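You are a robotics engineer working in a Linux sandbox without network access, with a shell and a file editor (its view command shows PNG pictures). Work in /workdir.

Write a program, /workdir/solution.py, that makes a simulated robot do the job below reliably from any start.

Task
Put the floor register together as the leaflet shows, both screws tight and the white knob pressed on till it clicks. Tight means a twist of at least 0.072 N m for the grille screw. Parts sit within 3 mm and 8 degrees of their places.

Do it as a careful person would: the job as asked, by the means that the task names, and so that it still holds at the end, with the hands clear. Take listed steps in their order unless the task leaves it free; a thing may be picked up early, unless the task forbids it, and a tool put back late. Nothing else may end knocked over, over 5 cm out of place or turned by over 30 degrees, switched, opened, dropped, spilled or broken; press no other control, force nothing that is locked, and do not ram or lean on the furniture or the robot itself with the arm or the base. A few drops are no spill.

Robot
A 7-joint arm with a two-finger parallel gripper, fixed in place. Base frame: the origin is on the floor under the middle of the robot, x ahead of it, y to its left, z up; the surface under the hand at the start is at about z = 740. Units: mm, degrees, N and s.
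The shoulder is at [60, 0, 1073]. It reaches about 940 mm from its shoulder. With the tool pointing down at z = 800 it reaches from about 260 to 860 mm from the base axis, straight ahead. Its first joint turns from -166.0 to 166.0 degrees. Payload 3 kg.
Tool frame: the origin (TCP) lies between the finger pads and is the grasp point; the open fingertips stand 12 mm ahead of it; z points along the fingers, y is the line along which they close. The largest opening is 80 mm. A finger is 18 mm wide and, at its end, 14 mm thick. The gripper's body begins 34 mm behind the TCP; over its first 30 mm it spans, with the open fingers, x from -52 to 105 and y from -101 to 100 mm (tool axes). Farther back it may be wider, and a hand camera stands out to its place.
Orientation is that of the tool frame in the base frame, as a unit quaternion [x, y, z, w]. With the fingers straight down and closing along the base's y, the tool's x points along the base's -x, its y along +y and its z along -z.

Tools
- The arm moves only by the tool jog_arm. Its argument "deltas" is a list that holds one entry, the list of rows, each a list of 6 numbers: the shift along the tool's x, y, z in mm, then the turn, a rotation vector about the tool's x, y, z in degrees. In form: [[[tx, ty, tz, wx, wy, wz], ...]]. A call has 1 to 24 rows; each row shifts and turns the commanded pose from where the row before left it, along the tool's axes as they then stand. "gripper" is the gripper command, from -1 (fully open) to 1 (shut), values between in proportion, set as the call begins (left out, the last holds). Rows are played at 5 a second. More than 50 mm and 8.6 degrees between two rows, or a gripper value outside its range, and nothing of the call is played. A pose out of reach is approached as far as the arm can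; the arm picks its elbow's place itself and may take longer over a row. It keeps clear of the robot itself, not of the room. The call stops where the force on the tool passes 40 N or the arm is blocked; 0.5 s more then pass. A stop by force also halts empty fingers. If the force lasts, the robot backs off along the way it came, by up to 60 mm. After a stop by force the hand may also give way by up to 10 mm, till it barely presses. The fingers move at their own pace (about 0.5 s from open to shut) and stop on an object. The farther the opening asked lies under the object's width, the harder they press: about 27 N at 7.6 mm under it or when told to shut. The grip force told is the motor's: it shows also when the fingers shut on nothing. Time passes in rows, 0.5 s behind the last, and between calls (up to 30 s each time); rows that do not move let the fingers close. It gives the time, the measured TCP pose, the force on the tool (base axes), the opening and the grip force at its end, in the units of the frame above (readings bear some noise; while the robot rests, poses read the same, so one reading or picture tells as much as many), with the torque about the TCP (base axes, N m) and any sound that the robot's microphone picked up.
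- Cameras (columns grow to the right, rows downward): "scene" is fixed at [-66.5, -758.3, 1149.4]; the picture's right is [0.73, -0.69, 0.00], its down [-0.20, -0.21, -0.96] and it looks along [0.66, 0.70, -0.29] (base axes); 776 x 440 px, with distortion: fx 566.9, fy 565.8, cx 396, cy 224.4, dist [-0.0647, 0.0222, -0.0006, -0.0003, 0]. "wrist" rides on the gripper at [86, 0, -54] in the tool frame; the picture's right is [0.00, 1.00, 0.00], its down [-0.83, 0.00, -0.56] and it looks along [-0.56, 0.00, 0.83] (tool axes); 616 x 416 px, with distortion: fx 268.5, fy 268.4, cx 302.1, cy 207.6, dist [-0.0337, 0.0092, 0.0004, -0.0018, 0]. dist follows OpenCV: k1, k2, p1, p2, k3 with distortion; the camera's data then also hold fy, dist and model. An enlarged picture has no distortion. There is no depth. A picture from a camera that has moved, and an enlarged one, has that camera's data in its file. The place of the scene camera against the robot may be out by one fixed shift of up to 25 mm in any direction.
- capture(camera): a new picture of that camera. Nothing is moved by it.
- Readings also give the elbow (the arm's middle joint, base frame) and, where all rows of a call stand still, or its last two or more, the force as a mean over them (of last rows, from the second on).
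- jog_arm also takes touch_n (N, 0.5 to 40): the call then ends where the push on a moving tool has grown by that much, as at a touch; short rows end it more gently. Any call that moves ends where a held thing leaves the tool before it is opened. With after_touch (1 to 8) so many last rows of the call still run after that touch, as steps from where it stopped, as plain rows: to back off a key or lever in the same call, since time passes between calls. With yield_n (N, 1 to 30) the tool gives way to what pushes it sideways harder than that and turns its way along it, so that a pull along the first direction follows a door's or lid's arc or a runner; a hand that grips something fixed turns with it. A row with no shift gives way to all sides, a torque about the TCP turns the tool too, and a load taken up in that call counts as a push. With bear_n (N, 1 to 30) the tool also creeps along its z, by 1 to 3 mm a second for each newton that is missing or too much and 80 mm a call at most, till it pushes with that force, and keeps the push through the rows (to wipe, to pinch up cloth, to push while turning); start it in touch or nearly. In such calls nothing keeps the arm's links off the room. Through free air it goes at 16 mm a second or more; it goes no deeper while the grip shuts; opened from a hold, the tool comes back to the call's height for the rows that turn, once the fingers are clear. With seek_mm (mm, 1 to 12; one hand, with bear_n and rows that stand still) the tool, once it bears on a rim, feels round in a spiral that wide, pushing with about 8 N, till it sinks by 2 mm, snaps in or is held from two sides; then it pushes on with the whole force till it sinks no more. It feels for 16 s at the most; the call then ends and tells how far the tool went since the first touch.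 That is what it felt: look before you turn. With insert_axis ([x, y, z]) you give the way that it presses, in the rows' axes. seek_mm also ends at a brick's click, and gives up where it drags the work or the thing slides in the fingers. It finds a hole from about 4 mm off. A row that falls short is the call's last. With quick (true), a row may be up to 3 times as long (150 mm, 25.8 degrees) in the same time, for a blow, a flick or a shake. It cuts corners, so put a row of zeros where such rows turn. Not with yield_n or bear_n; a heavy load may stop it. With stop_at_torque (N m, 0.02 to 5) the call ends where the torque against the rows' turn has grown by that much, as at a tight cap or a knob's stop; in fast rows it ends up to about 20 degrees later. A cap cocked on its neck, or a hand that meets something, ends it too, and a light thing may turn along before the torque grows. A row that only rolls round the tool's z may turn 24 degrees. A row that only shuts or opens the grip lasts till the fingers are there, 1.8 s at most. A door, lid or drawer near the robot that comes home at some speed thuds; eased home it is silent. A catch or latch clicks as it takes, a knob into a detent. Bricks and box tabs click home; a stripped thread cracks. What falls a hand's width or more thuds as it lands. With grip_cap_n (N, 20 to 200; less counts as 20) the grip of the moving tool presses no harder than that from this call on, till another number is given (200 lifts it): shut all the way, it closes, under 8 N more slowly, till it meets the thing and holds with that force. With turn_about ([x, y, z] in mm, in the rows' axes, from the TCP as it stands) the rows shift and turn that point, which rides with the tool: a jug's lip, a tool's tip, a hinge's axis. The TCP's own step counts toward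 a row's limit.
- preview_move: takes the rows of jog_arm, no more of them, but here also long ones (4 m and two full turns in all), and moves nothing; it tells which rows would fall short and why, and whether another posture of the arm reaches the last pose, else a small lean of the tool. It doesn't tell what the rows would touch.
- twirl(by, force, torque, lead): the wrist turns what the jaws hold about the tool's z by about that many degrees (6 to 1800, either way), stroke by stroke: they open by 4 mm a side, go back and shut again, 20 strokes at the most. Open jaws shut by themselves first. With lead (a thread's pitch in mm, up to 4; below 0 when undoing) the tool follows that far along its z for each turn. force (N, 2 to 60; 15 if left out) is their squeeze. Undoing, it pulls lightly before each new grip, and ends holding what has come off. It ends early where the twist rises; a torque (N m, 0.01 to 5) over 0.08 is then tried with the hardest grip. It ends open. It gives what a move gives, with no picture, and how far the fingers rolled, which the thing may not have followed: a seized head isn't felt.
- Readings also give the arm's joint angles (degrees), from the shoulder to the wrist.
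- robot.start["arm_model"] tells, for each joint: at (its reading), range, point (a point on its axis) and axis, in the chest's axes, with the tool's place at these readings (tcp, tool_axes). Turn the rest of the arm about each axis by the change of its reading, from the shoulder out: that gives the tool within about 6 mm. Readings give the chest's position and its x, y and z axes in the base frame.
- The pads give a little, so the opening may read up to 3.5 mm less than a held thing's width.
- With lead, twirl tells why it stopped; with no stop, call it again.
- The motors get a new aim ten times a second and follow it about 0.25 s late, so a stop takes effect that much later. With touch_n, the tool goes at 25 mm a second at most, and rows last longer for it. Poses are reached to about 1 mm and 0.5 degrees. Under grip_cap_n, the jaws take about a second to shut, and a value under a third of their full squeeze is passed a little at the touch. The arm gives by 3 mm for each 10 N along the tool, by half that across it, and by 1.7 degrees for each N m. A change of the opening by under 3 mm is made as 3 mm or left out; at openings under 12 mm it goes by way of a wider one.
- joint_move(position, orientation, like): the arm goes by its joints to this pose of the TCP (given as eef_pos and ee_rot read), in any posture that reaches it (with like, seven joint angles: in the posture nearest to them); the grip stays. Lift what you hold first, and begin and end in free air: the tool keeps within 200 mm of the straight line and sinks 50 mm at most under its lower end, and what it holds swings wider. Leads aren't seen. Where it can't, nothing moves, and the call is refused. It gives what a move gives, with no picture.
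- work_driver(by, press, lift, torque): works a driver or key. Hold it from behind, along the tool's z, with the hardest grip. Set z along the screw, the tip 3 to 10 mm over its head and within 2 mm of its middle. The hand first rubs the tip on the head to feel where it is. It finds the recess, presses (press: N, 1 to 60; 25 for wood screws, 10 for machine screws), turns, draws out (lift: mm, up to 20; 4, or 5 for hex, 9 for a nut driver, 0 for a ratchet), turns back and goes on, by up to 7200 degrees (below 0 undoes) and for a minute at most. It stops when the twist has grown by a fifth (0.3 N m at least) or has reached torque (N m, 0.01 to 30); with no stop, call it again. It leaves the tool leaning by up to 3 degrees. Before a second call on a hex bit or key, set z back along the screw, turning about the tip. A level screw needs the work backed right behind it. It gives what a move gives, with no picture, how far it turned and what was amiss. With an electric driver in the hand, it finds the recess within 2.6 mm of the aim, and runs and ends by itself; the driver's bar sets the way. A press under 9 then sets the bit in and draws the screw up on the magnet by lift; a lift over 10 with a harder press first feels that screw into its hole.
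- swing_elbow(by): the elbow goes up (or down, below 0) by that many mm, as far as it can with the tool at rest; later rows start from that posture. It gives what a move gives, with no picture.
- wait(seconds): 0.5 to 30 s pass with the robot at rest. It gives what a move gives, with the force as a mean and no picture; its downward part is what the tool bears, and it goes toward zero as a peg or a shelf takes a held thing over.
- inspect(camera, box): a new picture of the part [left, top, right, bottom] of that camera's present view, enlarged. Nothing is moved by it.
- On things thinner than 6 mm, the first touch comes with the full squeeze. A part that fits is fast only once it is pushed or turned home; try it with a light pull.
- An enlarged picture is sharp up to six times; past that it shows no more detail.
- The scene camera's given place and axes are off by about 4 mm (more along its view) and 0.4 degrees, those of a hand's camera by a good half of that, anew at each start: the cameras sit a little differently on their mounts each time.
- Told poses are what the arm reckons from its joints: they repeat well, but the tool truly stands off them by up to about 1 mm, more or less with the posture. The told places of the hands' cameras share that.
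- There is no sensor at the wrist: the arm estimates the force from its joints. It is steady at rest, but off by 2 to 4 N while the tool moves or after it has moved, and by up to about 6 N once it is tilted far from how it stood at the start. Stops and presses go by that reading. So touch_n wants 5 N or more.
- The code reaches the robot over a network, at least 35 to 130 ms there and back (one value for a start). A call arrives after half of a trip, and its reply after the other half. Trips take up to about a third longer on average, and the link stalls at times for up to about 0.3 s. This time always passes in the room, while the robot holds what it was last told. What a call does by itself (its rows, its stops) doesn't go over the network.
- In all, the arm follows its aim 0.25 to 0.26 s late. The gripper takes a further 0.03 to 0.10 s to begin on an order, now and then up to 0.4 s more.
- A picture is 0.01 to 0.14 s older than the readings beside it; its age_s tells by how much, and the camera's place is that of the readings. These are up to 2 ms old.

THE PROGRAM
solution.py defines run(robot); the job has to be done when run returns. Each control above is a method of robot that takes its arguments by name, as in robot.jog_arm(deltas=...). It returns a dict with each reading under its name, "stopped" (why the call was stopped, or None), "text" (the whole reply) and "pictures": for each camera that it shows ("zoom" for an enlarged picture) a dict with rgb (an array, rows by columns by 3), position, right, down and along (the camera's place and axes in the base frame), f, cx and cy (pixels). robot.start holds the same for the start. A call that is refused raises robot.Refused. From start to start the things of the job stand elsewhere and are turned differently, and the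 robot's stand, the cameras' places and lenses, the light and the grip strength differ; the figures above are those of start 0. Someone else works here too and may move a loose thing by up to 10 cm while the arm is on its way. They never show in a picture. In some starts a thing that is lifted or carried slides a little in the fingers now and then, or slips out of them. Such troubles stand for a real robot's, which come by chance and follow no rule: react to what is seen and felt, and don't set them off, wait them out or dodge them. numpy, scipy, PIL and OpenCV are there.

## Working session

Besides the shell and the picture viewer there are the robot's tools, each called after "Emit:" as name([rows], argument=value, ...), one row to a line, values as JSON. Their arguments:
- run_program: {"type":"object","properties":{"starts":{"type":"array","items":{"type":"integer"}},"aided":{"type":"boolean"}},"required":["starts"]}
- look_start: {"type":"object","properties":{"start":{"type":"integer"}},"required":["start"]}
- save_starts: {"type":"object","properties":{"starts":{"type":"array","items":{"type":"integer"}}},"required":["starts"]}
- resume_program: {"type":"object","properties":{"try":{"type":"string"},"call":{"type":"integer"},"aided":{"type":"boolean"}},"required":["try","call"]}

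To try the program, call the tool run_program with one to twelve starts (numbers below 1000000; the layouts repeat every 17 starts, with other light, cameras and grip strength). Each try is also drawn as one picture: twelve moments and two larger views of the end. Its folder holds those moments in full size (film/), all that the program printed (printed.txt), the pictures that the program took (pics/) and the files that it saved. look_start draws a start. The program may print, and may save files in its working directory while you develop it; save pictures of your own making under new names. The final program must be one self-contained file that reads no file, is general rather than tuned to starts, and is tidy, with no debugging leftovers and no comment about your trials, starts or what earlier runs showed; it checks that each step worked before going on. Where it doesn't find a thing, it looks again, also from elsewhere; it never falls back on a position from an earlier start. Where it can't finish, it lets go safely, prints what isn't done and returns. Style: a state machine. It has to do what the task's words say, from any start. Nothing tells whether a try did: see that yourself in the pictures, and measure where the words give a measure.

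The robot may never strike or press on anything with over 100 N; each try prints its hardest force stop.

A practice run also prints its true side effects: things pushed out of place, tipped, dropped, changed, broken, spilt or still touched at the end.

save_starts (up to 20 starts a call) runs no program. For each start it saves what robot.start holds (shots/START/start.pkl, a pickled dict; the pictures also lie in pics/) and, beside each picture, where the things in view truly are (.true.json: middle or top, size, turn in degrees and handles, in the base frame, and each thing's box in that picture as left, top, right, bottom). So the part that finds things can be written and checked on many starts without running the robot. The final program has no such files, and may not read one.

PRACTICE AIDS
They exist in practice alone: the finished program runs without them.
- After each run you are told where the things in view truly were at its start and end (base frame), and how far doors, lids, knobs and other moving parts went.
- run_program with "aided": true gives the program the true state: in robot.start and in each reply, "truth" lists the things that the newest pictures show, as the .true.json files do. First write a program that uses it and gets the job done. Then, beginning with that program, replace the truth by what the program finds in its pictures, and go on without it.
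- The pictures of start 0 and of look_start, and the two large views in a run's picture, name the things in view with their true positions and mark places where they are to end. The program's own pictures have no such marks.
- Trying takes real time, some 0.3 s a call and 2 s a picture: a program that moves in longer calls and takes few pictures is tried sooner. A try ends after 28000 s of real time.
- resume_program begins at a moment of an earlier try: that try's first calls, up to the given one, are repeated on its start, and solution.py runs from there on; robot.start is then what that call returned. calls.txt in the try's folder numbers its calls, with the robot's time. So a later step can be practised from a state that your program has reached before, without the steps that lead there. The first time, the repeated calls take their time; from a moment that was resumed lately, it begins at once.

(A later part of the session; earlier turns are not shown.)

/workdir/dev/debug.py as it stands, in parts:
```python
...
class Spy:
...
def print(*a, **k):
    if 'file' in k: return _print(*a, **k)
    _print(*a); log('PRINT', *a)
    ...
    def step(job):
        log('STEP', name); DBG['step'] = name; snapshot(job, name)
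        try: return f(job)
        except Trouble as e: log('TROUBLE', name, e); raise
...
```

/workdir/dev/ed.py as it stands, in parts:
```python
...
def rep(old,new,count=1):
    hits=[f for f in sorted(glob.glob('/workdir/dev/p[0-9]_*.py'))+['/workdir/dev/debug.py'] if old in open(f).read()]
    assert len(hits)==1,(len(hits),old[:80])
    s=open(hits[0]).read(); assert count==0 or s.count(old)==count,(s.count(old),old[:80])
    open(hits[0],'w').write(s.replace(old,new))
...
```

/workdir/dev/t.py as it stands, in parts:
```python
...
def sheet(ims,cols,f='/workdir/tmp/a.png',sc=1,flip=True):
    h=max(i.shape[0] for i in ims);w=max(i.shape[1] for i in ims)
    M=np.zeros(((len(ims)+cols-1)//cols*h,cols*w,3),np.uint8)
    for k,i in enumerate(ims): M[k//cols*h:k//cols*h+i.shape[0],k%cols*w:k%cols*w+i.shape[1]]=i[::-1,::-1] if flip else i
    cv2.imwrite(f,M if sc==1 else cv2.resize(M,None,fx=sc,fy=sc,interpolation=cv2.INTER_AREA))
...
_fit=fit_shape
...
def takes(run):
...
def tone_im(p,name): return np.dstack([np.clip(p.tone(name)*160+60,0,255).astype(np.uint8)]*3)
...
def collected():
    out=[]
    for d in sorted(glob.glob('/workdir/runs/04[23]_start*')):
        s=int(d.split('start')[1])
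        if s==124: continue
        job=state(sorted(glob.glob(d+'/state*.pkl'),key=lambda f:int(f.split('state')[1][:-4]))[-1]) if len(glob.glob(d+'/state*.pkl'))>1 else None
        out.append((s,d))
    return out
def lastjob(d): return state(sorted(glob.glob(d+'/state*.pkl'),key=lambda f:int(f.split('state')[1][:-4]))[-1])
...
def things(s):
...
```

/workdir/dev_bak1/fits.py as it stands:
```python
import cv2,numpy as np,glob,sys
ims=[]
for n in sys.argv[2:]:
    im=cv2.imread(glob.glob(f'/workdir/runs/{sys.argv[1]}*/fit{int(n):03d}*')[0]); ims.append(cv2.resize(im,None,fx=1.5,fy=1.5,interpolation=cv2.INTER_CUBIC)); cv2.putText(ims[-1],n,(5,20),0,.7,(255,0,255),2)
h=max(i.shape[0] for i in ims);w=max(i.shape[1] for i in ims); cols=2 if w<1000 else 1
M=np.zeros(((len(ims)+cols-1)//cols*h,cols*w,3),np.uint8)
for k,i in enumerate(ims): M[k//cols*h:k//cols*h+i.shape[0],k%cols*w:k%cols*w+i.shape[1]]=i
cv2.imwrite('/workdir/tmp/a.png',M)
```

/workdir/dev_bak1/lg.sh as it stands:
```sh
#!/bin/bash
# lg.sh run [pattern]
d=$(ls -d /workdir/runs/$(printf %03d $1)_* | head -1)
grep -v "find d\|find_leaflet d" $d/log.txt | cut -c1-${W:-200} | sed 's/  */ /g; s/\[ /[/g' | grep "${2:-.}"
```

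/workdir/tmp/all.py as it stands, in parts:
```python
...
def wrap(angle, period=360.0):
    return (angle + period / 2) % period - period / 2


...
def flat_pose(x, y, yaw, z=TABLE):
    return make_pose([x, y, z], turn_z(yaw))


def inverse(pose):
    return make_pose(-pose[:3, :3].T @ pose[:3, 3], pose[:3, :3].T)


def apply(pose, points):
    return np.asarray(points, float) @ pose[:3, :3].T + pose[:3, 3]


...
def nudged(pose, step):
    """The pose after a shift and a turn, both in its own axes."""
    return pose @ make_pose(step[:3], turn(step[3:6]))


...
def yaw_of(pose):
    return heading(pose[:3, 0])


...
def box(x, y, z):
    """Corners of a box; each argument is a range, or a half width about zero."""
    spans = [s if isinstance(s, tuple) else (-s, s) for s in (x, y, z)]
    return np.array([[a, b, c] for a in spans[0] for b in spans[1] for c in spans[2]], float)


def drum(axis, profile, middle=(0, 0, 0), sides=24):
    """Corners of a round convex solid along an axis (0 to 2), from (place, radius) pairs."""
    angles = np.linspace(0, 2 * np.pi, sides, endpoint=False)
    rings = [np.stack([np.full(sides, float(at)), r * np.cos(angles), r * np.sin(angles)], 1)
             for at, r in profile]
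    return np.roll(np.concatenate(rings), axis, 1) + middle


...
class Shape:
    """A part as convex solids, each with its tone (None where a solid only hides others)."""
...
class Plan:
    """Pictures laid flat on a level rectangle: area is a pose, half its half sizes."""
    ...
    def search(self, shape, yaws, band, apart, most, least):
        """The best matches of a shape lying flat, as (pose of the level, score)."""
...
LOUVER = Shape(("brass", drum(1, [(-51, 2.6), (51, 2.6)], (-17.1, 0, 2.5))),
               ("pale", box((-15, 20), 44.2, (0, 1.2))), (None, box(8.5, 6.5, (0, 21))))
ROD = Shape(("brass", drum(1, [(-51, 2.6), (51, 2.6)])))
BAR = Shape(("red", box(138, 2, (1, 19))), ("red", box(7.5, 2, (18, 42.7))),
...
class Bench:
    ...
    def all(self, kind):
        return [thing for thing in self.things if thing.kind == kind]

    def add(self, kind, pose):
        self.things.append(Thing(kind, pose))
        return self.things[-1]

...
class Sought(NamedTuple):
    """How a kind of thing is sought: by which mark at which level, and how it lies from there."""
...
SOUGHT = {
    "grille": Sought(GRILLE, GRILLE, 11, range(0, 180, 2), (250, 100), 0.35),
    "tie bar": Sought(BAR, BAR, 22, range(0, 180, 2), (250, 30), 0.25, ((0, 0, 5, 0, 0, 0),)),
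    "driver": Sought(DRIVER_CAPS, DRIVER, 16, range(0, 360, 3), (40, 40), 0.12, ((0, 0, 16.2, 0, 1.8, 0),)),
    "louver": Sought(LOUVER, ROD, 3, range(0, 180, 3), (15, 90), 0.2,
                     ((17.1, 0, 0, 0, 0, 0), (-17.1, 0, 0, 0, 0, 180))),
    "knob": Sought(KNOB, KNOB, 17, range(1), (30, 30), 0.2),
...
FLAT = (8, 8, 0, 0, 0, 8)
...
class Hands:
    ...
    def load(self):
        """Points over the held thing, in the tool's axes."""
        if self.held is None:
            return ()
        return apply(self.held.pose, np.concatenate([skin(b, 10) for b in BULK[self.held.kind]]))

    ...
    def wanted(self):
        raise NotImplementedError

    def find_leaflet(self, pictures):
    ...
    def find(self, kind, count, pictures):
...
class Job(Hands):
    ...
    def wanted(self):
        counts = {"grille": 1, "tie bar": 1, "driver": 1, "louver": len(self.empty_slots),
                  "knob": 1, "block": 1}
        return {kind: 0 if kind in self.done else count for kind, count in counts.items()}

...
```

```bash
cd /workdir && cat dev/t.py dev/survey_test.py dev/build.py dev/ed.py dev/lg.sh; ls dev; ls runs | tail -40; nproc; free -g
```

```text
"""offline harness"""
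import pickle,glob,json,os,sys,time
import numpy as np
np.set_printoptions(precision=2,suppress=True,linewidth=170)
open('/workdir/tmp/all.py','w').write(''.join(open(_f).read() for _f in sorted(glob.glob('/workdir/dev/p[0-9]_*.py')))); exec(compile(open('/workdir/tmp/all.py').read(),'/workdir/tmp/all.py','exec'))
def told_cam(c): return make_pose(c['position'],Rotation.from_matrix(np.stack([c['right'],c['down'],c['along']],1)).as_matrix())
def data(s):
    d=pickle.load(open(f'/workdir/runs/019_start{s}/data.pkl','rb'))
    for l in d['log']:
        l['shot']=dict(l['cam'],rgb=cv2.imdecode(l['jpg'],1)); l['hand']=make_pose(l['eef'],Rotation.from_quat(l['rot']).as_matrix())
    return d
def loadshot(f):
    c=json.load(open(f.replace('.png','.json'))); c['rgb']=cv2.imread(f)[:,:,::-1].copy(); return c
def draw(pic,rgb,shape,pose,im=None,col=(0,255,0),sc=1,hiders=()):
    if im is None: im=cv2.resize(rgb[:,:,::-1],None,fx=sc,fy=sc,interpolation=cv2.INTER_CUBIC)
    for tone,pts,px,n in shape.outline(pic,pose,list(hiders)):
        for p in (px+.5)*sc-.5: im[int(round(p[1])),int(round(p[0]))]=col
    return im
def sheet(ims,cols,f='/workdir/tmp/a.png',sc=1,flip=True):
    h=max(i.shape[0] for i in ims);w=max(i.shape[1] for i in ims)
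    M=np.zeros(((len(ims)+cols-1)//cols*h,cols*w,3),np.uint8)
    for k,i in enumerate(ims): M[k//cols*h:k//cols*h+i.shape[0],k%cols*w:k%cols*w+i.shape[1]]=i[::-1,::-1] if flip else i
    cv2.imwrite(f,M if sc==1 else cv2.resize(M,None,fx=sc,fy=sc,interpolation=cv2.INTER_AREA))
def fp(p): return np.r_[p[:3,3],yaw_of(p)]
def calibrate(shot,mount,width):
    tips=Shape(*[('dark',apply(inverse(mount),t)) for t in fingertips(width)],sharp=lambda p:(lambda q:(abs(q[:,1])<width/2+8)&(q[:,2]>-6))(apply(mount,p)))
    p=Picture(shot,np.eye(4)); f=fit_shape(tips,[p],np.eye(4),(3,3,4,0,0,.3),3,slack=.25)
    return mount@inverse(f.pose),f,p,tips
def prep(s):
    d=data(s); L=d['log']; M0=inverse(L[0]['hand'])@told_cam(L[0]['cam'])
    l=[l for l in L if l['tag']=='tile'][0]; M,f,_,_=calibrate(l['shot'],M0,l['width'])
    F=[t for t in d['truth'] if t['name']=='register frame'][0]; F0=flat_pose(*F['centre'][:2],F['yaw'])
    for l in L: l['pic']=Picture(l['shot'],l['hand']@M,hiders=[apply(l['hand'],c) for c in finger_solids(l['width'])])
    p=L[1]['pic']; g=apply(F0,np.stack(np.meshgrid(np.arange(-450,450,10.),np.arange(-250,100,10.),[0]),-1).reshape(-1,3)); px=p.project(g); px=px[p.shows(px)]
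    tint=[float(np.median(sample(h,px))) for h in p.hues()]
    for l in L: l['pic'].tint=tint
    d['F']=F0; d['M']=M; d['tag']=lambda t:[l for l in L if l['tag']==t]; d['T']=lambda n:[t for t in d['truth'] if t['name']==n]
    return d
NOM=make_pose([86,0,-54],np.array([[0,1,0],[-.8273,0,-.5618],[-.5618,0,.8273]]).T)
def state(f):
    if pickle.load(open(f,'rb'))['bench'] is None: return None
    S=pickle.load(open(f,'rb')); job=Job.__new__(Job); vars(job).update(S['st'])
    job.bench=Bench(S['bench'][0]); job.bench.things=[Thing(*t) for t in S['bench'][1]]; job.held=S['held'] and Thing(*S['held'])
    job.arm=Arm.__new__(Arm); job.arm.aim=job.arm.pose=S['aim']; job.arm.shoulder=S['shoulder']; job.arm.width=30
    job.camera=Camera.__new__(Camera); vars(job.camera).update(S['cam']); return job
def pic(job,f,w):
    c=loadshot(f); hand=told_cam(c)@inverse(NOM); return Picture(c,hand@job.camera.mount,job.camera.tint,[apply(hand,q) for q in finger_solids(w)])
def show(job): print([(t.kind,*apply(inverse(job.bench.pose),t.place)[:2].round().astype(int).tolist(),round(wrap(yaw_of(t.pose)-yaw_of(job.bench.pose)))) for t in job.bench.things[2:]])
_fit=fit_shape
def verbose():
    global fit_shape
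    def fit_shape(shape,pictures,guess,*a,**k):
        f=_fit(shape,pictures,guess,*a,**k); print('  fit',next((k for k,v in globals().items() if v is shape),'?'),offset(guess,f.pose),round(f.score,2),f.count,fp(f.pose)); return f
def takes(run):
    run=glob.glob(f'/workdir/runs/{run:03d}_*')[0] if isinstance(run,int) else run
    T=pickle.load(open(run+'/takes.pkl','rb')); out=[]
    files=[f for f in sorted(glob.glob(run+'/pics/*.png'),key=lambda f:int(os.path.basename(f).split('_')[0])) if 'scene' not in f and not os.path.basename(f).startswith('000')]
    for t,f in zip(T,files[-len(T):]):
        c=loadshot(f); p=Picture(c,t['pose'],t['tint'],t['hiders']); p.rgb=c['rgb']; p.file=f
        for k in ('call','hand','width','mount','who','step'): setattr(p,k,t[k])
        out.append(p)
    return out
def truth(start):
    seen={}
    for f in glob.glob(f'/workdir/shots/{start%17}/pics/*.true.json'):
        j=json.load(open(f)); j=j if isinstance(j,list) else j.get('things',j)
        for t in j: seen[(t['name'],tuple(np.round(t.get('centre',t.get('top')))))]=t
    return list(seen.values())
def tone_im(p,name): return np.dstack([np.clip(p.tone(name)*160+60,0,255).astype(np.uint8)]*3)
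def measure(make,x0,cases,spread=FLAT,reach=3,rounds=4,slack=.4,prior=2.0,hiders=()):
    """cases: (pictures, pose). Alternates pose fits and a joint linear step on the dimensions."""
    x=np.array(x0,float); poses=[c[1] for c in cases]; free=np.flatnonzero(spread); n=len(x)
    for r in range(rounds):
        shape=make(*x); H=np.eye(n)/prior**2; g=(np.array(x0)-x)/prior**2; scores=[]
        for i,(pics,_) in enumerate(cases):
            f=_fit(shape,pics,poses[i],spread,reach,hiders,slack); poses[i]=pose=f.pose; scores.append(round(f.score,2)); J=[];R=[];W=[]
            for p in pics:
                sc=p.pixels_per_mm(apply(pose,shape.middle)); placed=shape.placed(pose)
                idx=[k for k,(t,_) in enumerate(shape.solids) if t]
                for tone,pts,px,nm in shape.outline(p,pose,list(hiders)):
                    k=min(idx,key=lambda k:np.abs(depth_in(p.hull(placed[k])[0],p.flatten(apply(pose,pts)))).mean())
                    gaps,falls=find_edges(p.tone(tone),px,nm,max(2,1.5*sc),1.5); fl=p.flatten(apply(pose,pts)); d0=depth_in(p.hull(placed[k])[0],fl)
                    cols=[(depth_in(p.hull(make(*(x+.05*np.eye(n)[j])).placed(pose)[k])[0],fl)-d0)*p.focal[0]/.05/sc for j in range(n)]
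                    cols+=[((p.project(apply(nudged(pose,.01*np.eye(6)[j]),pts))-px)*nm).sum(1)*100/sc for j in free]
                    J.append(np.stack(cols,1)); R.append(gaps/sc); W.append(np.clip(falls/.3-.2,0,1)/(1+(gaps/sc/.8)**2)**2)
            J,R,W=map(np.concatenate,(J,R,W)); A=(J.T*W)@J; b=J.T@(W*R); D=np.linalg.inv(A[n:,n:]+np.diag(np.array(spread,float)[free]**-2))
            H+=A[:n,:n]-A[:n,n:]@D@A[n:,:n]; g+=b[:n]-A[:n,n:]@D@b[n:]
        x+=np.linalg.solve(H,g); print(r,x,scores)
    return x,poses
def collected():
    out=[]
    for d in sorted(glob.glob('/workdir/runs/04[23]_start*')):
        s=int(d.split('start')[1])
        if s==124: continue
        job=state(sorted(glob.glob(d+'/state*.pkl'),key=lambda f:int(f.split('state')[1][:-4]))[-1]) if len(glob.glob(d+'/state*.pkl'))>1 else None
        out.append((s,d))
    return out
def lastjob(d): return state(sorted(glob.glob(d+'/state*.pkl'),key=lambda f:int(f.split('state')[1][:-4]))[-1])
ALL={}
def things(s):
    if not ALL:
        for k in range(17): ALL[k]=truth(k)
        for f in glob.glob('/workdir/runs/04[23]_start*/truth.pkl'): ALL[int(f.split('start')[1].split('/')[0])%17]+=pickle.load(open(f,'rb'))
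        for k in range(17):
            try: ALL[k]+=pickle.load(open(f'/workdir/runs/019_start{k}/data.pkl','rb'))['truth']
            except Exception: pass
            u=[]
            for t in ALL[k]:
                if 'centre' in t and not any(v['name']==t['name'] and np.linalg.norm(np.subtract(v['centre'],t['centre']))<15 for v in u): u.append(t)
            ALL[k]=u
    return ALL[s%17]
exec(open('/workdir/dev/t.py').read())
NAMES={'grille':'floor grille','tie bar':'tie bar','driver':'cross screwdriver','louver':'louver','knob':'slide knob','block':'screw block'}
MID={'driver':77}
_b=best_fit
def best_fit(f):
    global LAST
    LAST=_b(f); return LAST
for s,d in collected():
  T=takes(d)
  for again in (False,True):
    job=lastjob(d); S=[p for p in T if p.who=='run' and p.step[1]==again]
    if len(S)<3: continue
    t0=time.time(); job.find_leaflet(S); t1=time.time()-t0
    L=[t for t in things(s) if t['name']=='leaflet']
    o=offset(nudged(flat_pose(*L[0]['centre'][:2],L[0]['yaw']),[0,-96,0,0,0,0]),LAST.pose)[[0,1,5]].round() if L else apply(inverse(job.bench.pose),LAST.pose[:3,3]).round()
    out=f'{s} {again:d} leaflet {LAST.score:.2f} {o}'
    for kind,count in job.wanted().items():
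        job.find(kind,count,S); tr=[t for t in things(s) if t['name']==NAMES[kind]]
        errs=[]
        for th in job.bench.all(kind):
            c=apply(th.pose,[MID.get(kind,0),0,0]); t=min(tr,key=lambda t:np.linalg.norm(c[:2]-t['centre'][:2])); e=np.linalg.norm(c[:2]-t['centre'][:2])
            if kind=='louver' and abs(wrap(t['yaw']-yaw_of(th.pose)))>10: e+=1000
            errs.append(e)
        if len(errs)<count or max(errs)>5: out+=f' | {kind} {len(errs)}/{count} {np.round(sorted(errs)[-2:]) if errs and max(errs)>5 else ""}'
    print(out)
"""build.py final | dev [statefile [experiment.py]]"""
import glob,sys,base64
src=''.join(open(f).read() for f in sorted(glob.glob('/workdir/dev/p[0-9]_*.py')))
if sys.argv[1]=='dev':
    res=base64.b64encode(open(sys.argv[2],'rb').read()).decode() if len(sys.argv)>2 and sys.argv[2]!='-' else ''
    src+='\nSTEP_NAMES="find_frame look_round take_louver seat_louver check_louver take_bar seat_bar check_bar clear_screws take_grille seat_grille check_grille take_screw insert_screw run_in_screw take_driver align_driver tighten_screw return_driver take_knob set_knob_on press_knob finish".split()\nRESUME=%r\nFRESH=dict(driver_home=None,loose_heads={},slot=None)\n'%res+open('/workdir/dev/debug.py').read()
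    if len(sys.argv)>3: src+='\n'+open(sys.argv[3]).read()
open('/workdir/solution.py','w').write(src); compile(src,'s','exec'); print(len(src.split('\n')),'lines')
import glob
def rep(old,new,count=1):
    hits=[f for f in sorted(glob.glob('/workdir/dev/p[0-9]_*.py'))+['/workdir/dev/debug.py'] if old in open(f).read()]
    assert len(hits)==1,(len(hits),old[:80])
    s=open(hits[0]).read(); assert count==0 or s.count(old)==count,(s.count(old),old[:80])
    open(hits[0],'w').write(s.replace(old,new))
def between(start,end,new):
    hits=[f for f in sorted(glob.glob('/workdir/dev/p[0-9]_*.py')) if start in open(f).read()]
    assert len(hits)==1,(len(hits),start)
    s=open(hits[0]).read(); i=s.index(start); j=s.index(end,i+1) if end else len(s)
    open(hits[0],'w').write(s[:i]+new+s[j:])
#!/bin/bash
# lg.sh run[:start] [pattern]
r=${1%%:*}; s=''; [[ $1 == *:* ]] && s=start${1##*:}
d=$(ls -d /workdir/runs/$(printf %03d $r)_${s:-*} | head -1)
grep -v "find d\|find_leaflet d" $d/log.txt | cut -c1-${W:-200} | sed 's/  */ /g; s/\[ /[/g; s/the force on the tool changed by as much as was asked; the commanded pose now lies on the row.s line, as far along as the tool got/touch/' | grep "${2:-.}"
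base.py
build.py
debug.py
ed.py
fits.py
lg.sh
mont.py
p0_base.py
p1_vision.py
p2_parts.py
p3_arm.py
p4_job.py
p5_steps.py
p6_screws.py
p7_driver.py
p9_run.py
survey_test.py
t.py
tools.py
022_start1
023_start1
024_start1
025_start1
026_start1
027_start1
028_start1
029_start1
030_start1
031_start1
032_start1
033_start1
034_start1
035_start1
036_start1
037_start1
038_start1
039_start1
040_start1
041_start102
041_start104
041_start105
042_start119
042_start120
042_start121
042_start122
042_start123
042_start124
042_start125
042_start126
042_start127
042_start128
042_start129
042_start130
043_start131
043_start132
043_start133
043_start134
043_start135
043_start141
2
               total        used        free      shared  buff/cache   available
Mem:               3           0           3           0           0           3
Swap:              0           0           0
```

```bash
cd /workdir && cat dev/debug.py dev/fits.py; python3 - <<'E'
exec(open('/workdir/dev/t.py').read())
for t in things(2): print({k:(np.round(v,1).tolist() if isinstance(v,(list,tuple)) and k!='handles' else v) for k,v in t.items() if k in('name','centre','size','yaw')})
E
```

```text
# ======== dev only
import pickle, base64, time, sys, traceback
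np.set_printoptions(precision=2, suppress=True, linewidth=200)
DBG = dict(n=0, calls=0, t=0, truth={}, pics=0)
class Spy:
    def __init__(s, r): s.r = r; s.start = r.start; s.Refused = r.Refused
    def __getattr__(s, name):
        f = getattr(s.r, name)
        def call(**kw):
            r = f(**kw); DBG['calls'] += 1; DBG['t'] = r.get('time_s', DBG['t'])
            if name in ('capture', 'inspect'): DBG['pics'] += 1
            if r.get('truth'): DBG['truth'] = r['truth']
            if r.get('stopped') or r.get('heard') or name in ('twirl', 'work_driver'):
                log('   ', name, {k: v for k, v in kw.items() if k != 'deltas'}, '->', r.get('stopped'), r.get('heard') or '', np.array(r['eef_pos']), 'F', np.array(r['ft_force']), 'w', r['grip_width'], r['text'].split('time_s')[0][:400] + ' ... ' + ' | '.join(l for l in r['text'].split('\n')[1:] if l.split(':')[0] not in ('eef_pos', 'ee_rot', 'ft_force', 'grip_width', 'elbow', 'chest position', 'chest axes')) if name != 'jog_arm' else '')
            return r
        return call
LOG = open('log.txt', 'w')
def log(*a):
    print(f"[{DBG['calls']} {DBG['t']:.0f}s]", *a, file=LOG, flush=True)
_print = print
def print(*a, **k):
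    if 'file' in k: return _print(*a, **k)
    _print(*a); log('PRINT', *a)
_fit = fit_shape
PENDING = {}
def report_fit(who, f, shape, pictures, guess, hiders):
    name = next((k for k, v in globals().items() if v is shape), '?')
    DBG['n'] += 1
    log(f"  fit#{DBG['n']} {name} {who} d", offset(guess, f.pose), f'score {f.score:.2f} n {f.count} at', f.pose[:3, 3], f'{yaw_of(f.pose):.1f}')
    if who not in ('find', 'find_leaflet', '<listcomp>'):
        ims = []
        for p in pictures:
            im = np.clip(np.exp(p.logs) - 6, 0, 255); im = (255 * (im / 255) ** 0.7).astype(np.uint8)[:, :, ::-1].copy()
            for tone, pts, px, n in shape.outline(p, f.pose, list(hiders)):
                for q in px: im[int(round(q[1])), int(round(q[0]))] = (0, 255, 0)
            ims.append(cv2.resize(im[::-1, ::-1], (616, 416)) if abs(im.shape[0] - 416) > 3 else np.pad(im[::-1, ::-1], ((0, 4), (0, 4), (0, 0)))[:416, :616])
        cv2.imwrite(f"fit{DBG['n']:03d}_{name}.jpg", np.hstack(ims), [1, 92])
def fit_shape(shape, pictures, guess, spread, reach, hiders=(), slack=0.4):
    f = _fit(shape, pictures, guess, spread, reach, hiders, slack); who = sys._getframe(1).f_code.co_name
    if who in QUIET: PENDING[id(f)] = (f, shape, pictures, guess, hiders)
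    else: report_fit(who, f, shape, pictures, guess, hiders)
    return f
_best = best_fit
def best_fit(fits):
    fits = list(fits); f = _best(fits)
    if id(f) in PENDING: report_fit(sys._getframe(1).f_code.co_name + str([round(g.score, 2) for g in fits[:6]]), *PENDING[id(f)])
    PENDING.clear(); return f
QUIET = ('<genexpr>',)
_settle = Arm.settle
def settle(s, goal, *a, **k):
    c = DBG['calls']; _settle(s, goal, *a, **k); log('   settle', DBG['calls'] - c, 'miss', offset(s.pose, goal), 'aim', offset(s.pose, s.aim)[:3], 'j', np.array(s.reply['joint angles']).round())
Arm.settle = settle
_feel = Arm.feel
def feel(s, shift, *a, **k):
    r = _feel(s, shift, *a, **k); log('   feel', np.array(shift), r, 'h', round(s.height, 2), 'aim', offset(s.pose, s.aim)[:3], 'F', s.reply['ft_force']); return r
Arm.feel = feel
_grip = Arm.grip
def grip(s, w):
    r = _grip(s, w); log('   grip', w, '->', r, s.reply['finger_force']); return r
Arm.grip = grip
_check = Hands.check_hold
def check_hold(s, *a, **k):
    _check(s, *a, **k); log('   held', s.held.kind, s.held.pose[:3, 3], 'x', s.held.pose[:3, 0] * 57.3, 'y', s.held.pose[:3, 1] * 57.3)
Hands.check_hold = check_hold
_loc = Job.locate_screw
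def locate_screw(s, place):
    r = _loc(s, place); log('   locate', apply(inverse(s.bench.pose), place), '->', None if r is None else (apply(inverse(s.bench.pose), r[:3, 3]), r[:3, 0])); return r
Job.locate_screw = locate_screw
_survey = Hands.survey
def survey(s, again=False):
    _survey(s, again); log('SURVEY', again, [(t.kind, *apply(inverse(s.bench.pose), t.place)[:2].round().astype(int).tolist(), round(wrap(yaw_of(t.pose) - yaw_of(s.bench.pose)))) for t in s.bench.things[2:]])
Hands.survey = survey
def snapshot(job, name):
    cam = {k: v for k, v in vars(job.camera).items() if k not in ('robot', 'arm')}
    cam['shot'] = {k: (v if k != 'rgb' else v.shape) for k, v in cam['shot'].items()}
    st = {k: v for k, v in vars(job).items() if k not in ('robot', 'arm', 'camera', 'bench', 'held')}
    bench = job.bench and (job.bench.pose, [(t.kind, t.pose) for t in job.bench.things])
    held = job.held and (job.held.kind, job.held.pose)
    pickle.dump(dict(step=name, cam=cam, st=st, bench=bench, held=held, aim=job.arm.aim, shoulder=job.arm.shoulder, calls=DBG['calls']), open(f"state{DBG['calls']}.pkl", 'wb'))
def wrap_step(name):
    f = getattr(Job, name)
    def step(job):
        log('STEP', name); DBG['step'] = name; snapshot(job, name)
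        try: return f(job)
        except Trouble as e: log('TROUBLE', name, e); raise
    step.__name__ = name; setattr(Job, name, step)
for _n in STEP_NAMES:
    if hasattr(Job, _n): wrap_step(_n)
_run = run
def restore(robot, S):
    job = Job.__new__(Job); job.robot = robot
    job.arm = Arm.__new__(Arm); job.arm.robot = robot; job.arm.sounds = []; job.arm.take(robot.start); job.arm.aim = S['aim']; job.arm.shoulder = S['shoulder']; job.arm.wrist_range = (-209, 119)
    job.camera = Camera.__new__(Camera); vars(job.camera).update(S['cam'], robot=robot, arm=job.arm); job.camera.shot['rgb'] = np.zeros(job.camera.shot['rgb'], np.uint8)
    vars(job).update(FRESH); vars(job).update(S['st'])
    job.bench = Bench(S['bench'][0]); job.bench.things = [Thing(*t) for t in S['bench'][1]]; job.held = S['held'] and Thing(*S['held'])
    DBG['calls'] = S['calls']
    return job
def run(robot):
    robot = Spy(robot); t0 = time.time()
    try:
        if RESUME:
            S = pickle.loads(base64.b64decode(RESUME)); job = restore(robot, S)
            S['step'] = S['step'].replace('fit_', 'take_')
            if 'experiment' in globals(): experiment(job)
            else: job.work(getattr(job, S['step']))
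        else: _run(robot)
    except Exception:
        log(traceback.format_exc()); _print(traceback.format_exc()[-900:])
    _print(f"calls {DBG['calls']} pics {DBG['pics']} sim {DBG['t']:.0f}s real {time.time() - t0:.0f}s cpu {time.process_time():.0f}s")
_take = Camera.take
TAKES = []
def take(s, *a, **k):
    p = _take(s, *a, **k)
    TAKES.append(dict(call=DBG['calls'], pose=p.pose, tint=p.tint, hiders=p.hiders, hand=s.arm.pose, width=s.arm.width, mount=s.mount, who=sys._getframe(1).f_code.co_name, step=DBG.get('step')))
    pickle.dump(TAKES, open('takes.pkl', 'wb')); return p
Camera.take = take
import cv2,numpy as np,glob,sys
ims=[]
r,_,s=sys.argv[1].partition(':'); d=f'/workdir/runs/{int(r):03d}_'+(f'start{s}' if s else '*')
for n in sys.argv[2:]:
    im=cv2.imread(glob.glob(f'{d}/fit{int(n):03d}*')[0]); ims.append(im.copy()); cv2.putText(ims[-1],n,(5,20),0,.7,(255,0,255),2)
h=max(i.shape[0] for i in ims);w=max(i.shape[1] for i in ims); cols=min(len(ims),2 if w<1000 else 1)
M=np.zeros(((len(ims)+cols-1)//cols*h,cols*w,3),np.uint8)
for k,i in enumerate(ims): M[k//cols*h:k//cols*h+i.shape[0],k%cols*w:k%cols*w+i.shape[1]]=i
cv2.imwrite('/workdir/tmp/a.png',M)
{'name': 'louver', 'centre': [400.0, 372.0, 750.0], 'size': [40.0, 102.0, 21.0], 'yaw': -86.0}
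{'name': 'louver', 'centre': [385.0, 452.0, 750.0], 'size': [40.0, 102.0, 21.0], 'yaw': 114.0}
{'name': 'louver', 'centre': [459.0, 553.0, 750.0], 'size': [40.0, 102.0, 21.0], 'yaw': -114.0}
{'name': 'louver', 'centre': [331.0, 647.0, 750.0], 'size': [40.0, 102.0, 21.0], 'yaw': 40.0}
{'name': 'louver', 'centre': [656.0, 413.0, 750.0], 'size': [40.0, 102.0, 21.0], 'yaw': 1.0}
{'name': 'louver', 'centre': [559.0, 447.0, 750.0], 'size': [40.0, 102.0, 21.0], 'yaw': -11.0}
{'name': 'louver', 'centre': [682.0, 534.0, 750.0], 'size': [40.0, 102.0, 21.0], 'yaw': 97.0}
{'name': 'tie bar', 'centre': [571.0, -212.0, 772.0], 'size': [276.0, 4.0, 54.0], 'yaw': -94.0}
{'name': 'floor grille', 'centre': [372.0, 134.0, 745.0], 'size': [350.0, 138.0, 11.0], 'yaw': -85.0}
{'name': 'grille screw', 'centre': [682.0, -287.0, 743.0], 'size': [9.0, 9.0, 20.0], 'yaw': -21.0}
{'name': 'grille screw', 'centre': [647.0, -189.0, 743.0], 'size': [9.0, 9.0, 20.0], 'yaw': 84.0}
{'name': 'slide knob', 'centre': [419.0, -240.0, 749.0], 'size': [20.0, 20.0, 18.0], 'yaw': -44.0}
{'name': 'register frame', 'centre': [545.0, 150.0, 768.0], 'size': [346.0, 110.0, 56.0], 'yaw': -90.0}
{'name': 'screw block', 'centre': [490.0, -140.0, 749.0], 'size': [90.0, 36.0, 19.0], 'yaw': -90.0}
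{'name': 'cross screwdriver', 'centre': [356.0, -222.0, 755.0], 'size': [204.0, 34.0, 31.0], 'yaw': -83.0}
{'name': 'leaflet', 'centre': [762.0, 49.0, 873.0], 'size': [420.0, 193.0, 265.0], 'yaw': -87.0}
{'name': 'slotted block', 'centre': [571.0, -212.0, 749.0], 'size': [240.0, 40.0, 18.0], 'yaw': -94.0}
```

```bash
cd /workdir && python3 - <<'E'
import sys; sys.path.insert(0,'dev')
from ed import *
rep('''ROD = Shape(("brass", drum(1, [(-51, 2.6), (51, 2.6)])))''','''BLADE = Shape(("pale", box(17.5, 44.2, (0, 1.2))))''')
rep('''Sought(LOUVER, ROD, 3, range(0, 180, 3), (15, 90), 0.2,
                     ((17.1, 0, 0, 0, 0, 0), (-17.1, 0, 0, 0, 0, 180))),''','''Sought(LOUVER, BLADE, 1, range(0, 180, 4), (30, 80), 0.2,
                     ((-2.5, 0, 0, 0, 0, 0), (2.5, 0, 0, 0, 0, 180))),''')
E
cat > dev/survey_test.py <<'E'
exec(open('/workdir/dev/t.py').read())
cv2.setNumThreads(1)
NAMES={'grille':'floor grille','tie bar':'tie bar','driver':'cross screwdriver','louver':'louver','knob':'slide knob','block':'screw block'}
MID={'driver':77}
KINDS=sys.argv[1].split(',') if len(sys.argv)>1 else list(NAMES)
_b=best_fit
def best_fit(f):
    global LAST
    LAST=_b(f); return LAST
SC=[]
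def fit_shape(shape,*a,**k):
    f=_fit(shape,*a,**k); SC.append(f); return f
def one(sd):
  s,d=sd; T=takes(d); res=[]
  for again in (False,True):
    job=lastjob(d); S=[p for p in T if p.who=='run' and p.step[1]==again]
    if len(S)<3: continue
    cache=f'/workdir/tmp/leaf{s}_{again}.pkl'
    if os.path.exists(cache): job.bench.add('leaflet',pickle.load(open(cache,'rb')))
    else: job.find_leaflet(S); pickle.dump(job.bench.all('leaflet')[0].pose,open(cache,'wb'))
    out=f'{s} {again:d}'
    for kind,count in job.wanted().items():
        tr=[t for t in things(s) if t['name']==NAMES[kind]]
        if kind not in KINDS:
            if kind in('grille','tie bar','driver','louver'):
                for t in tr: job.bench.add(kind,nudged(flat_pose(*t['centre'][:2],t['yaw']),[-MID.get(kind,0),0,{'tie bar':5,'driver':16}.get(kind,0),0,0,0]))
            continue
        SC.clear(); job.find(kind,count,S)
        errs=[]; good=[]
        for th in job.bench.all(kind):
            if not tr: continue
            c=apply(th.pose,[MID.get(kind,0),0,0]); t=min(tr,key=lambda t:np.linalg.norm(c[:2]-t['centre'][:2])); e=np.linalg.norm(c[:2]-t['centre'][:2])
            if kind=='louver' and abs(wrap(t['yaw']-yaw_of(th.pose)))>10: e+=1000
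            errs.append(e)
        good=[f.score for f in SC if any(f.pose is th.pose for th in job.bench.all(kind))]
        bad=[f.score for f in SC if not any(f.pose is th.pose for th in job.bench.all(kind))]
        out+=f' | {kind} {len(job.bench.all(kind))}/{count}({len(tr)}) ok {min(good,default=0):.2f} rest {max(bad,default=0):.2f} {np.round(sorted(errs)[-2:]) if errs and max(errs)>5 else ""}'
    res.append(out)
  return res
import multiprocessing as mp
things(0)
with mp.Pool(2) as P:
    for r in P.imap(one,collected()): print('\n'.join(r),flush=True)
E
time python3 dev/survey_test.py louver,knob,block
```

```text
119 0 | louver 7/7(7) ok 0.81 rest 0.54  | knob 1/1(1) ok 0.82 rest 0.00  | block 1/1(1) ok 0.51 rest 0.04 
119 1 | louver 7/7(7) ok 0.80 rest 0.54  | knob 1/1(1) ok 1.00 rest 0.59 [311.] | block 1/1(1) ok 0.71 rest 0.55 
120 0 | louver 7/7(7) ok 0.77 rest 0.51  | knob 1/1(1) ok 1.00 rest 0.00  | block 1/1(1) ok 0.48 rest 0.11 
120 1 | louver 7/7(7) ok 0.71 rest 0.53  | knob 1/1(1) ok 0.91 rest 0.00  | block 1/1(1) ok 0.67 rest 0.07 
121 0 | louver 7/7(7) ok 0.73 rest 0.57  | knob 1/1(1) ok 0.82 rest 0.80  | block 0/1(1) ok 0.00 rest 0.44 
121 1 | louver 7/7(7) ok 0.75 rest 0.55  | knob 1/1(1) ok 0.82 rest 0.67  | block 1/1(1) ok 0.67 rest 0.07 
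122 0 | louver 6/7(7) ok 0.52 rest 0.48  | knob 1/1(1) ok 0.59 rest 0.21  | block 1/1(1) ok 0.71 rest 0.35 [266.]
122 1 | louver 7/7(7) ok 0.55 rest 0.52  | knob 1/1(1) ok 0.54 rest 0.00  | block 1/1(1) ok 0.66 rest 0.54 [266.]
123 0 | louver 7/7(7) ok 0.64 rest 0.56  | knob 1/1(1) ok 0.77 rest 0.00  | block 1/1(1) ok 0.47 rest 0.03 
123 1 | louver 7/7(7) ok 0.72 rest 0.57  | knob 1/1(1) ok 0.79 rest 0.00  | block 1/1(1) ok 0.60 rest 0.05 
125 0 | louver 7/7(7) ok 0.56 rest 0.46  | knob 1/1(1) ok 0.88 rest 0.00  | block 0/1(1) ok 0.00 rest 0.43 
125 1 | louver 7/7(7) ok 0.64 rest 0.49  | knob 1/1(1) ok 0.83 rest 0.00  | block 1/1(1) ok 0.70 rest 0.11 
126 0 | louver 7/7(7) ok 0.82 rest 0.64  | knob 1/1(1) ok 0.70 rest 0.22  | block 1/1(1) ok 0.71 rest 0.06 
126 1 | louver 7/7(7) ok 0.69 rest 0.56  | knob 1/1(1) ok 0.62 rest 0.00  | block 1/1(1) ok 0.62 rest 0.09 
127 0 | louver 7/7(7) ok 0.73 rest 0.50  | knob 1/1(1) ok 0.65 rest 0.20  | block 1/1(1) ok 0.50 rest 0.00 
127 1 | louver 7/7(7) ok 0.70 rest 0.56  | knob 1/1(1) ok 0.70 rest 0.00  | block 1/1(1) ok 0.60 rest 0.01 
128 0 | louver 7/7(7) ok 0.80 rest 0.56  | knob 1/1(1) ok 0.64 rest 0.00  | block 1/1(1) ok 0.55 rest 0.07 
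128 1 | louver 7/7(7) ok 0.82 rest 0.55  | knob 1/1(1) ok 0.52 rest 0.00  | block 1/1(1) ok 0.62 rest 0.48 
129 0 | louver 7/7(7) ok 0.55 rest 0.50  | knob 0/1(1) ok 0.00 rest 0.00  | block 1/1(1) ok 0.58 rest 0.05 
129 1 | louver 7/7(7) ok 0.58 rest 0.50  | knob 1/1(1) ok 0.86 rest 0.55  | block 1/1(1) ok 0.60 rest 0.10 
130 0 | louver 7/7(7) ok 0.67 rest 0.49  | knob 1/1(1) ok 1.00 rest 0.73 [289.] | block 1/1(1) ok 0.53 rest 0.00 
130 1 | louver 7/7(7) ok 0.76 rest 0.50  | knob 1/1(1) ok 0.79 rest 0.45  | block 1/1(1) ok 0.56 rest 0.09 
131 0 | louver 7/7(7) ok 0.78 rest 0.54  | knob 1/1(1) ok 0.81 rest 0.00  | block 1/1(1) ok 0.57 rest 0.18 
131 1 | louver 7/7(7) ok 0.88 rest 0.54  | knob 1/1(1) ok 0.65 rest 0.00  | block 1/1(1) ok 0.54 rest 0.07 
132 0 | louver 7/7(7) ok 0.64 rest 0.50  | knob 1/1(1) ok 0.80 rest 0.20  | block 1/1(1) ok 0.55 rest 0.49 
132 1 | louver 7/7(7) ok 0.73 rest 0.56  | knob 1/1(1) ok 0.69 rest 0.00  | block 1/1(1) ok 0.75 rest 0.04 
133 0 | louver 7/7(7) ok 0.79 rest 0.56  | knob 1/1(1) ok 0.68 rest 0.00  | block 1/1(1) ok 0.71 rest 0.58 [168.]
133 1 | louver 7/7(7) ok 0.81 rest 0.61  | knob 1/1(1) ok 0.62 rest 0.00  | block 1/1(1) ok 0.65 rest 0.55 
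134 0 | louver 7/7(7) ok 0.78 rest 0.55  | knob 1/1(1) ok 0.75 rest 0.70 [227.] | block 1/1(1) ok 0.52 rest 0.02 
134 1 | louver 7/7(7) ok 0.81 rest 0.53  | knob 1/1(1) ok 0.89 rest 0.00  | block 1/1(1) ok 0.56 rest 0.04 
135 0 | louver 7/7(7) ok 0.72 rest 0.53  | knob 1/1(1) ok 1.00 rest 1.00  | block 1/1(1) ok 0.62 rest 0.50 [157.]
141 0 | louver 7/7(7) ok 0.67 rest 0.57  | knob 1/1(1) ok 0.73 rest 0.17  | block 1/1(0) ok 0.50 rest 0.07 
141 1 | louver 7/7(7) ok 0.62 rest 0.53  | knob 1/1(1) ok 0.63 rest 0.33  | block 0/1(0) ok 0.00 rest 0.18 
real	1m38.108s
user	3m7.042s
sys	0m3.768s
```

```bash
cd /workdir && cat > tmp/k.py <<'E'
exec(open('/workdir/dev/t.py').read())
NAMES={'grille':'floor grille','tie bar':'tie bar','driver':'cross screwdriver','louver':'louver','knob':'slide knob','block':'screw block'}
MID={'driver':77}
kind=sys.argv[1]
ims=[]
for s,d in collected():
  T=takes(d)
  for again in (False,True):
    job=lastjob(d); S=[p for p in T if p.who=='run' and p.step[1]==again]
    if len(S)<3: continue
    job.bench.add('leaflet',pickle.load(open(f'/workdir/tmp/leaf{s}_{again}.pkl','rb')))
    for k in ('grille','tie bar','driver','louver'):
        for t in [t for t in things(s) if t['name']==NAMES[k]]: job.bench.add(k,nudged(flat_pose(*t['centre'][:2],t['yaw']),[-MID.get(k,0),0,{'tie bar':5,'driver':16}.get(k,0),0,0,0]))
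    sought,bench=SOUGHT[kind],job.bench
    hiders=bench.hiders([],1)
    plan = Plan(S, nudged(bench.pose, [-10, 10, sought.level, 0, 0, 0]), (565, 285), 2, hiders)
    M=plan.search(sought.mark, sought.yaws, 7, sought.apart, 4, 0.1)
    tr=[t for t in things(s) if t['name']==NAMES[kind]]
    o=f'{s} {again:d}'
    for pose,m in M:
        f=fit_shape(sought.shape,S,pose,FLAT,8,hiders,1.2)
        ok=tr and np.linalg.norm(f.pose[:2,3]-tr[0]['centre'][:2])<8
        o+=f" {'*' if ok else ' '}{m:.2f}/{f.score:.2f}/{f.count}"+('' if ok or f.score<.45 else str(apply(inverse(bench.pose),pose[:3,3])[:2].round()))
    print(o)
E
time python3 tmp/k.py knob; python3 tmp/k.py block
```

```text
119 0 *0.62/0.82/22  0.19/0.30/10  0.17/0.00/1  0.17/0.00/0
119 1 *0.56/0.59/37  0.21/1.00/1[273. 285.]  0.16/0.12/24  0.16/0.04/23
120 0 *0.73/1.00/10  0.17/0.00/0  0.16/0.20/10  0.16/0.00/0
120 1 *0.85/0.91/23  0.17/0.20/25  0.15/0.22/9  0.15/0.00/3
121 0 *0.45/0.82/22  0.37/0.80/5[-115.  279.]  0.19/0.00/0  0.18/0.00/0
121 1 *0.46/0.82/38  0.33/0.67/9[-115.  283.]  0.17/0.00/0  0.17/0.00/0
122 0 *0.83/0.59/22  0.22/0.00/6  0.21/0.00/7  0.20/0.57/7[-563.  253.]
122 1 *0.90/0.54/26  0.26/0.00/23  0.20/0.00/4  0.19/0.25/12
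123 0 *0.86/0.77/22  0.23/0.00/7  0.18/0.27/11  0.18/0.00/0
123 1 *0.72/0.79/24  0.21/0.00/23  0.19/0.00/3  0.19/0.00/0
125 0 *0.75/0.88/16  0.18/0.30/10  0.17/0.00/0  0.16/0.00/0
125 1 *0.74/0.83/23  0.19/0.28/25  0.14/0.13/39  0.14/0.00/4
126 0 *0.75/0.70/10  0.25/0.22/9  0.22/0.00/9  0.21/0.00/15
126 1 *0.88/0.62/24  0.39/0.00/24  0.28/0.00/5  0.27/0.00/23
127 0 *0.64/0.65/20  0.23/0.20/10  0.19/0.00/0  0.18/0.00/0
127 1 *0.65/0.70/23  0.19/0.20/25  0.17/0.33/6  0.16/0.22/9
128 0 *0.61/0.64/22  0.19/0.27/11  0.18/0.00/0  0.18/0.29/7
128 1 *0.61/0.52/25  0.18/0.20/25  0.18/0.00/0  0.17/0.00/0
129 0  0.17/0.00/0  0.17/0.00/0  0.17/0.00/0  0.16/0.00/1
129 1 *0.75/0.86/7  0.41/0.55/11[-127.  279.]  0.18/0.17/36  0.17/0.00/0
130 0 *0.83/0.73/22  0.21/1.00/3[527.  47.]  0.19/0.27/11  0.18/0.00/7
130 1 *0.72/0.79/24  0.61/0.45/11[-167.  251.]  0.20/0.00/2  0.18/0.36/11
131 0 *0.81/0.81/21  0.18/0.20/10  0.17/0.00/0  0.17/0.00/0
131 1 *0.68/0.65/23  0.18/0.20/25  0.15/0.44/9  0.15/0.13/23
132 0 *0.71/0.80/10  0.22/0.20/10  0.18/0.00/2  0.16/0.00/1
132 1 *0.80/0.69/16  0.16/0.21/24  0.16/0.00/1  0.16/0.00/4
133 0 *0.53/0.68/22  0.19/0.27/11  0.18/0.27/11  0.17/0.00/0
133 1 *0.56/0.62/37  0.17/0.00/0  0.16/0.12/24  0.16/0.00/0
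134 0 *0.67/0.70/10  0.21/0.75/4[525.  49.]  0.18/0.00/0  0.17/0.00/0
134 1 *0.77/0.89/18  0.19/0.23/13  0.16/0.13/23  0.15/0.00/3
135 0 *0.54/1.00/22  0.34/0.13/23  0.29/1.00/1[-121.  289.]  0.19/0.22/23
141 0 *0.72/0.73/15  0.34/0.17/24  0.18/0.17/24  0.18/0.00/0
141 1 *0.71/0.63/27  0.28/0.33/12  0.23/0.25/12  0.18/0.23/26
119 0 *0.39/0.51/113  0.21/0.04/45  0.18/0.03/63  0.18/0.29/59
119 1 *0.36/0.71/188  0.20/0.05/88  0.20/0.55/114[451. 143.]  0.20/0.46/109[307. 113.]
120 0 *0.38/0.48/113  0.24/0.11/55  0.20/0.04/67  0.19/0.00/64
120 1 *0.31/0.67/195  0.24/0.05/88  0.24/0.07/96  0.24/0.01/116
121 0 *0.41/0.44/113  0.20/0.17/65  0.17/0.09/75  0.16/0.02/50
121 1 *0.36/0.67/190  0.21/0.04/103  0.21/0.01/94  0.19/0.07/130
122 0 *0.31/0.35/113  0.22/0.71/42[429. 173.]  0.20/0.00/52  0.20/0.09/45
122 1  0.26/0.01/87 *0.22/0.54/188  0.19/0.66/107[429. 173.]  0.18/0.01/154
123 0 *0.33/0.47/113  0.21/0.03/71  0.18/0.00/69  0.17/0.18/112
123 1  0.25/0.03/95 *0.23/0.60/188  0.23/0.05/79  0.20/0.00/100
125 0 *0.38/0.43/113  0.21/0.06/62  0.20/0.04/70  0.19/0.09/47
125 1 *0.31/0.70/189  0.24/0.13/79  0.21/0.03/98  0.20/0.07/76
126 0  0.35/0.06/52 *0.25/0.71/116  0.19/0.04/70  0.17/0.02/58
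126 1 *0.29/0.62/164  0.19/0.09/124  0.19/0.05/41  0.17/0.00/83
127 0 *0.42/0.50/113  0.17/0.04/57  0.17/0.00/76  0.17/0.00/59
127 1 *0.33/0.60/193  0.21/0.00/107  0.20/0.01/91  0.20/0.01/91
128 0 *0.40/0.55/113  0.21/0.07/46  0.20/0.05/60  0.17/0.02/64
128 1 *0.35/0.62/194  0.23/0.02/90  0.20/0.48/105[289.  93.]  0.19/0.04/106
129 0 *0.41/0.58/113  0.19/0.05/83  0.18/0.05/65  0.18/0.04/73
129 1 *0.33/0.60/190  0.21/0.02/113  0.21/0.00/122  0.20/0.10/91
130 0 *0.35/0.53/113  0.18/0.06/62  0.17/0.00/67  0.17/0.10/71
130 1 *0.28/0.56/193  0.24/0.09/93  0.22/0.05/77  0.20/0.03/105
131 0 *0.40/0.57/113  0.20/0.18/65  0.20/0.08/78  0.17/0.06/63
131 1 *0.32/0.54/193  0.24/0.07/69  0.21/0.01/101  0.20/0.07/88
132 0 *0.39/0.55/113  0.25/0.49/84[433.  43.]  0.20/0.00/66  0.19/0.06/63
132 1 *0.35/0.75/189  0.23/0.04/78  0.23/0.01/93  0.22/0.03/100
133 0 *0.39/0.58/113  0.19/0.03/58  0.18/0.71/73[279.  95.]  0.16/0.06/118
133 1 *0.31/0.65/181  0.23/0.47/103[341. 113.]  0.20/0.03/86  0.18/0.55/121[423. 109.]
134 0 *0.37/0.52/113  0.20/0.00/66  0.18/0.02/54  0.17/0.00/52
134 1 *0.31/0.56/185  0.22/0.01/73  0.21/0.02/81  0.18/0.04/91
135 0 *0.40/0.50/113  0.30/0.05/121  0.24/0.05/123  0.21/0.62/87[423.  17.]
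141 0  0.35/0.50/115[291. -57.]  0.30/0.05/129  0.26/0.07/122  0.19/0.04/54
141 1  0.29/0.02/99  0.25/0.18/99  0.24/0.04/51  0.23/0.00/29
real	0m14.142s
user	0m14.144s
sys	0m0.317s
```

```bash
cd /workdir && dev/lg.sh 41:102 KNOB | head -20; python3 - <<'E'
exec(open('/workdir/dev/t.py').read())
T=takes('/workdir/runs/041_start102')
K=[p for p in T if p.step in('set_knob_on','take_knob')]
print([(p.step,p.call) for p in K])
ims=[]
for p in K[:2]:
    ims+=[p.rgb[:,:,::-1],tone_im(p,'pale'),tone_im(p,'bright')]
sheet(ims,3)
E
```

```text
[489 1188s] fit#93 KNOB refit d [-1.48 0.52 0. 0. 0. 0. ] score 0.95 n 106 at [586.12 -337.14 740. ] -90.1
[517 1236s] fit#96 KNOB refit d [0.67 -1.21 0. 0. 0. 0. ] score 0.94 n 106 at [584.6 -337.82 739.89] -90.3
[544 1282s] fit#99 KNOB refit d [0.83 -1.23 0. 0. 0. 0. ] score 0.92 n 106 at [583.33 -338.38 739.38] -90.2
[572 1331s] fit#102 KNOB refit d [0.69 -1.07 0. 0. 0. 0. ] score 0.94 n 105 at [582.17 -339.84 739.48] -90.2
[('take_knob', 489), ('set_knob_on', 499), ('set_knob_on', 505), ('take_knob', 517), ('set_knob_on', 526), ('set_knob_on', 532), ('take_knob', 544), ('set_knob_on', 554), ('set_knob_on', 560), ('take_knob', 572), ('set_knob_on', 582)]
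```

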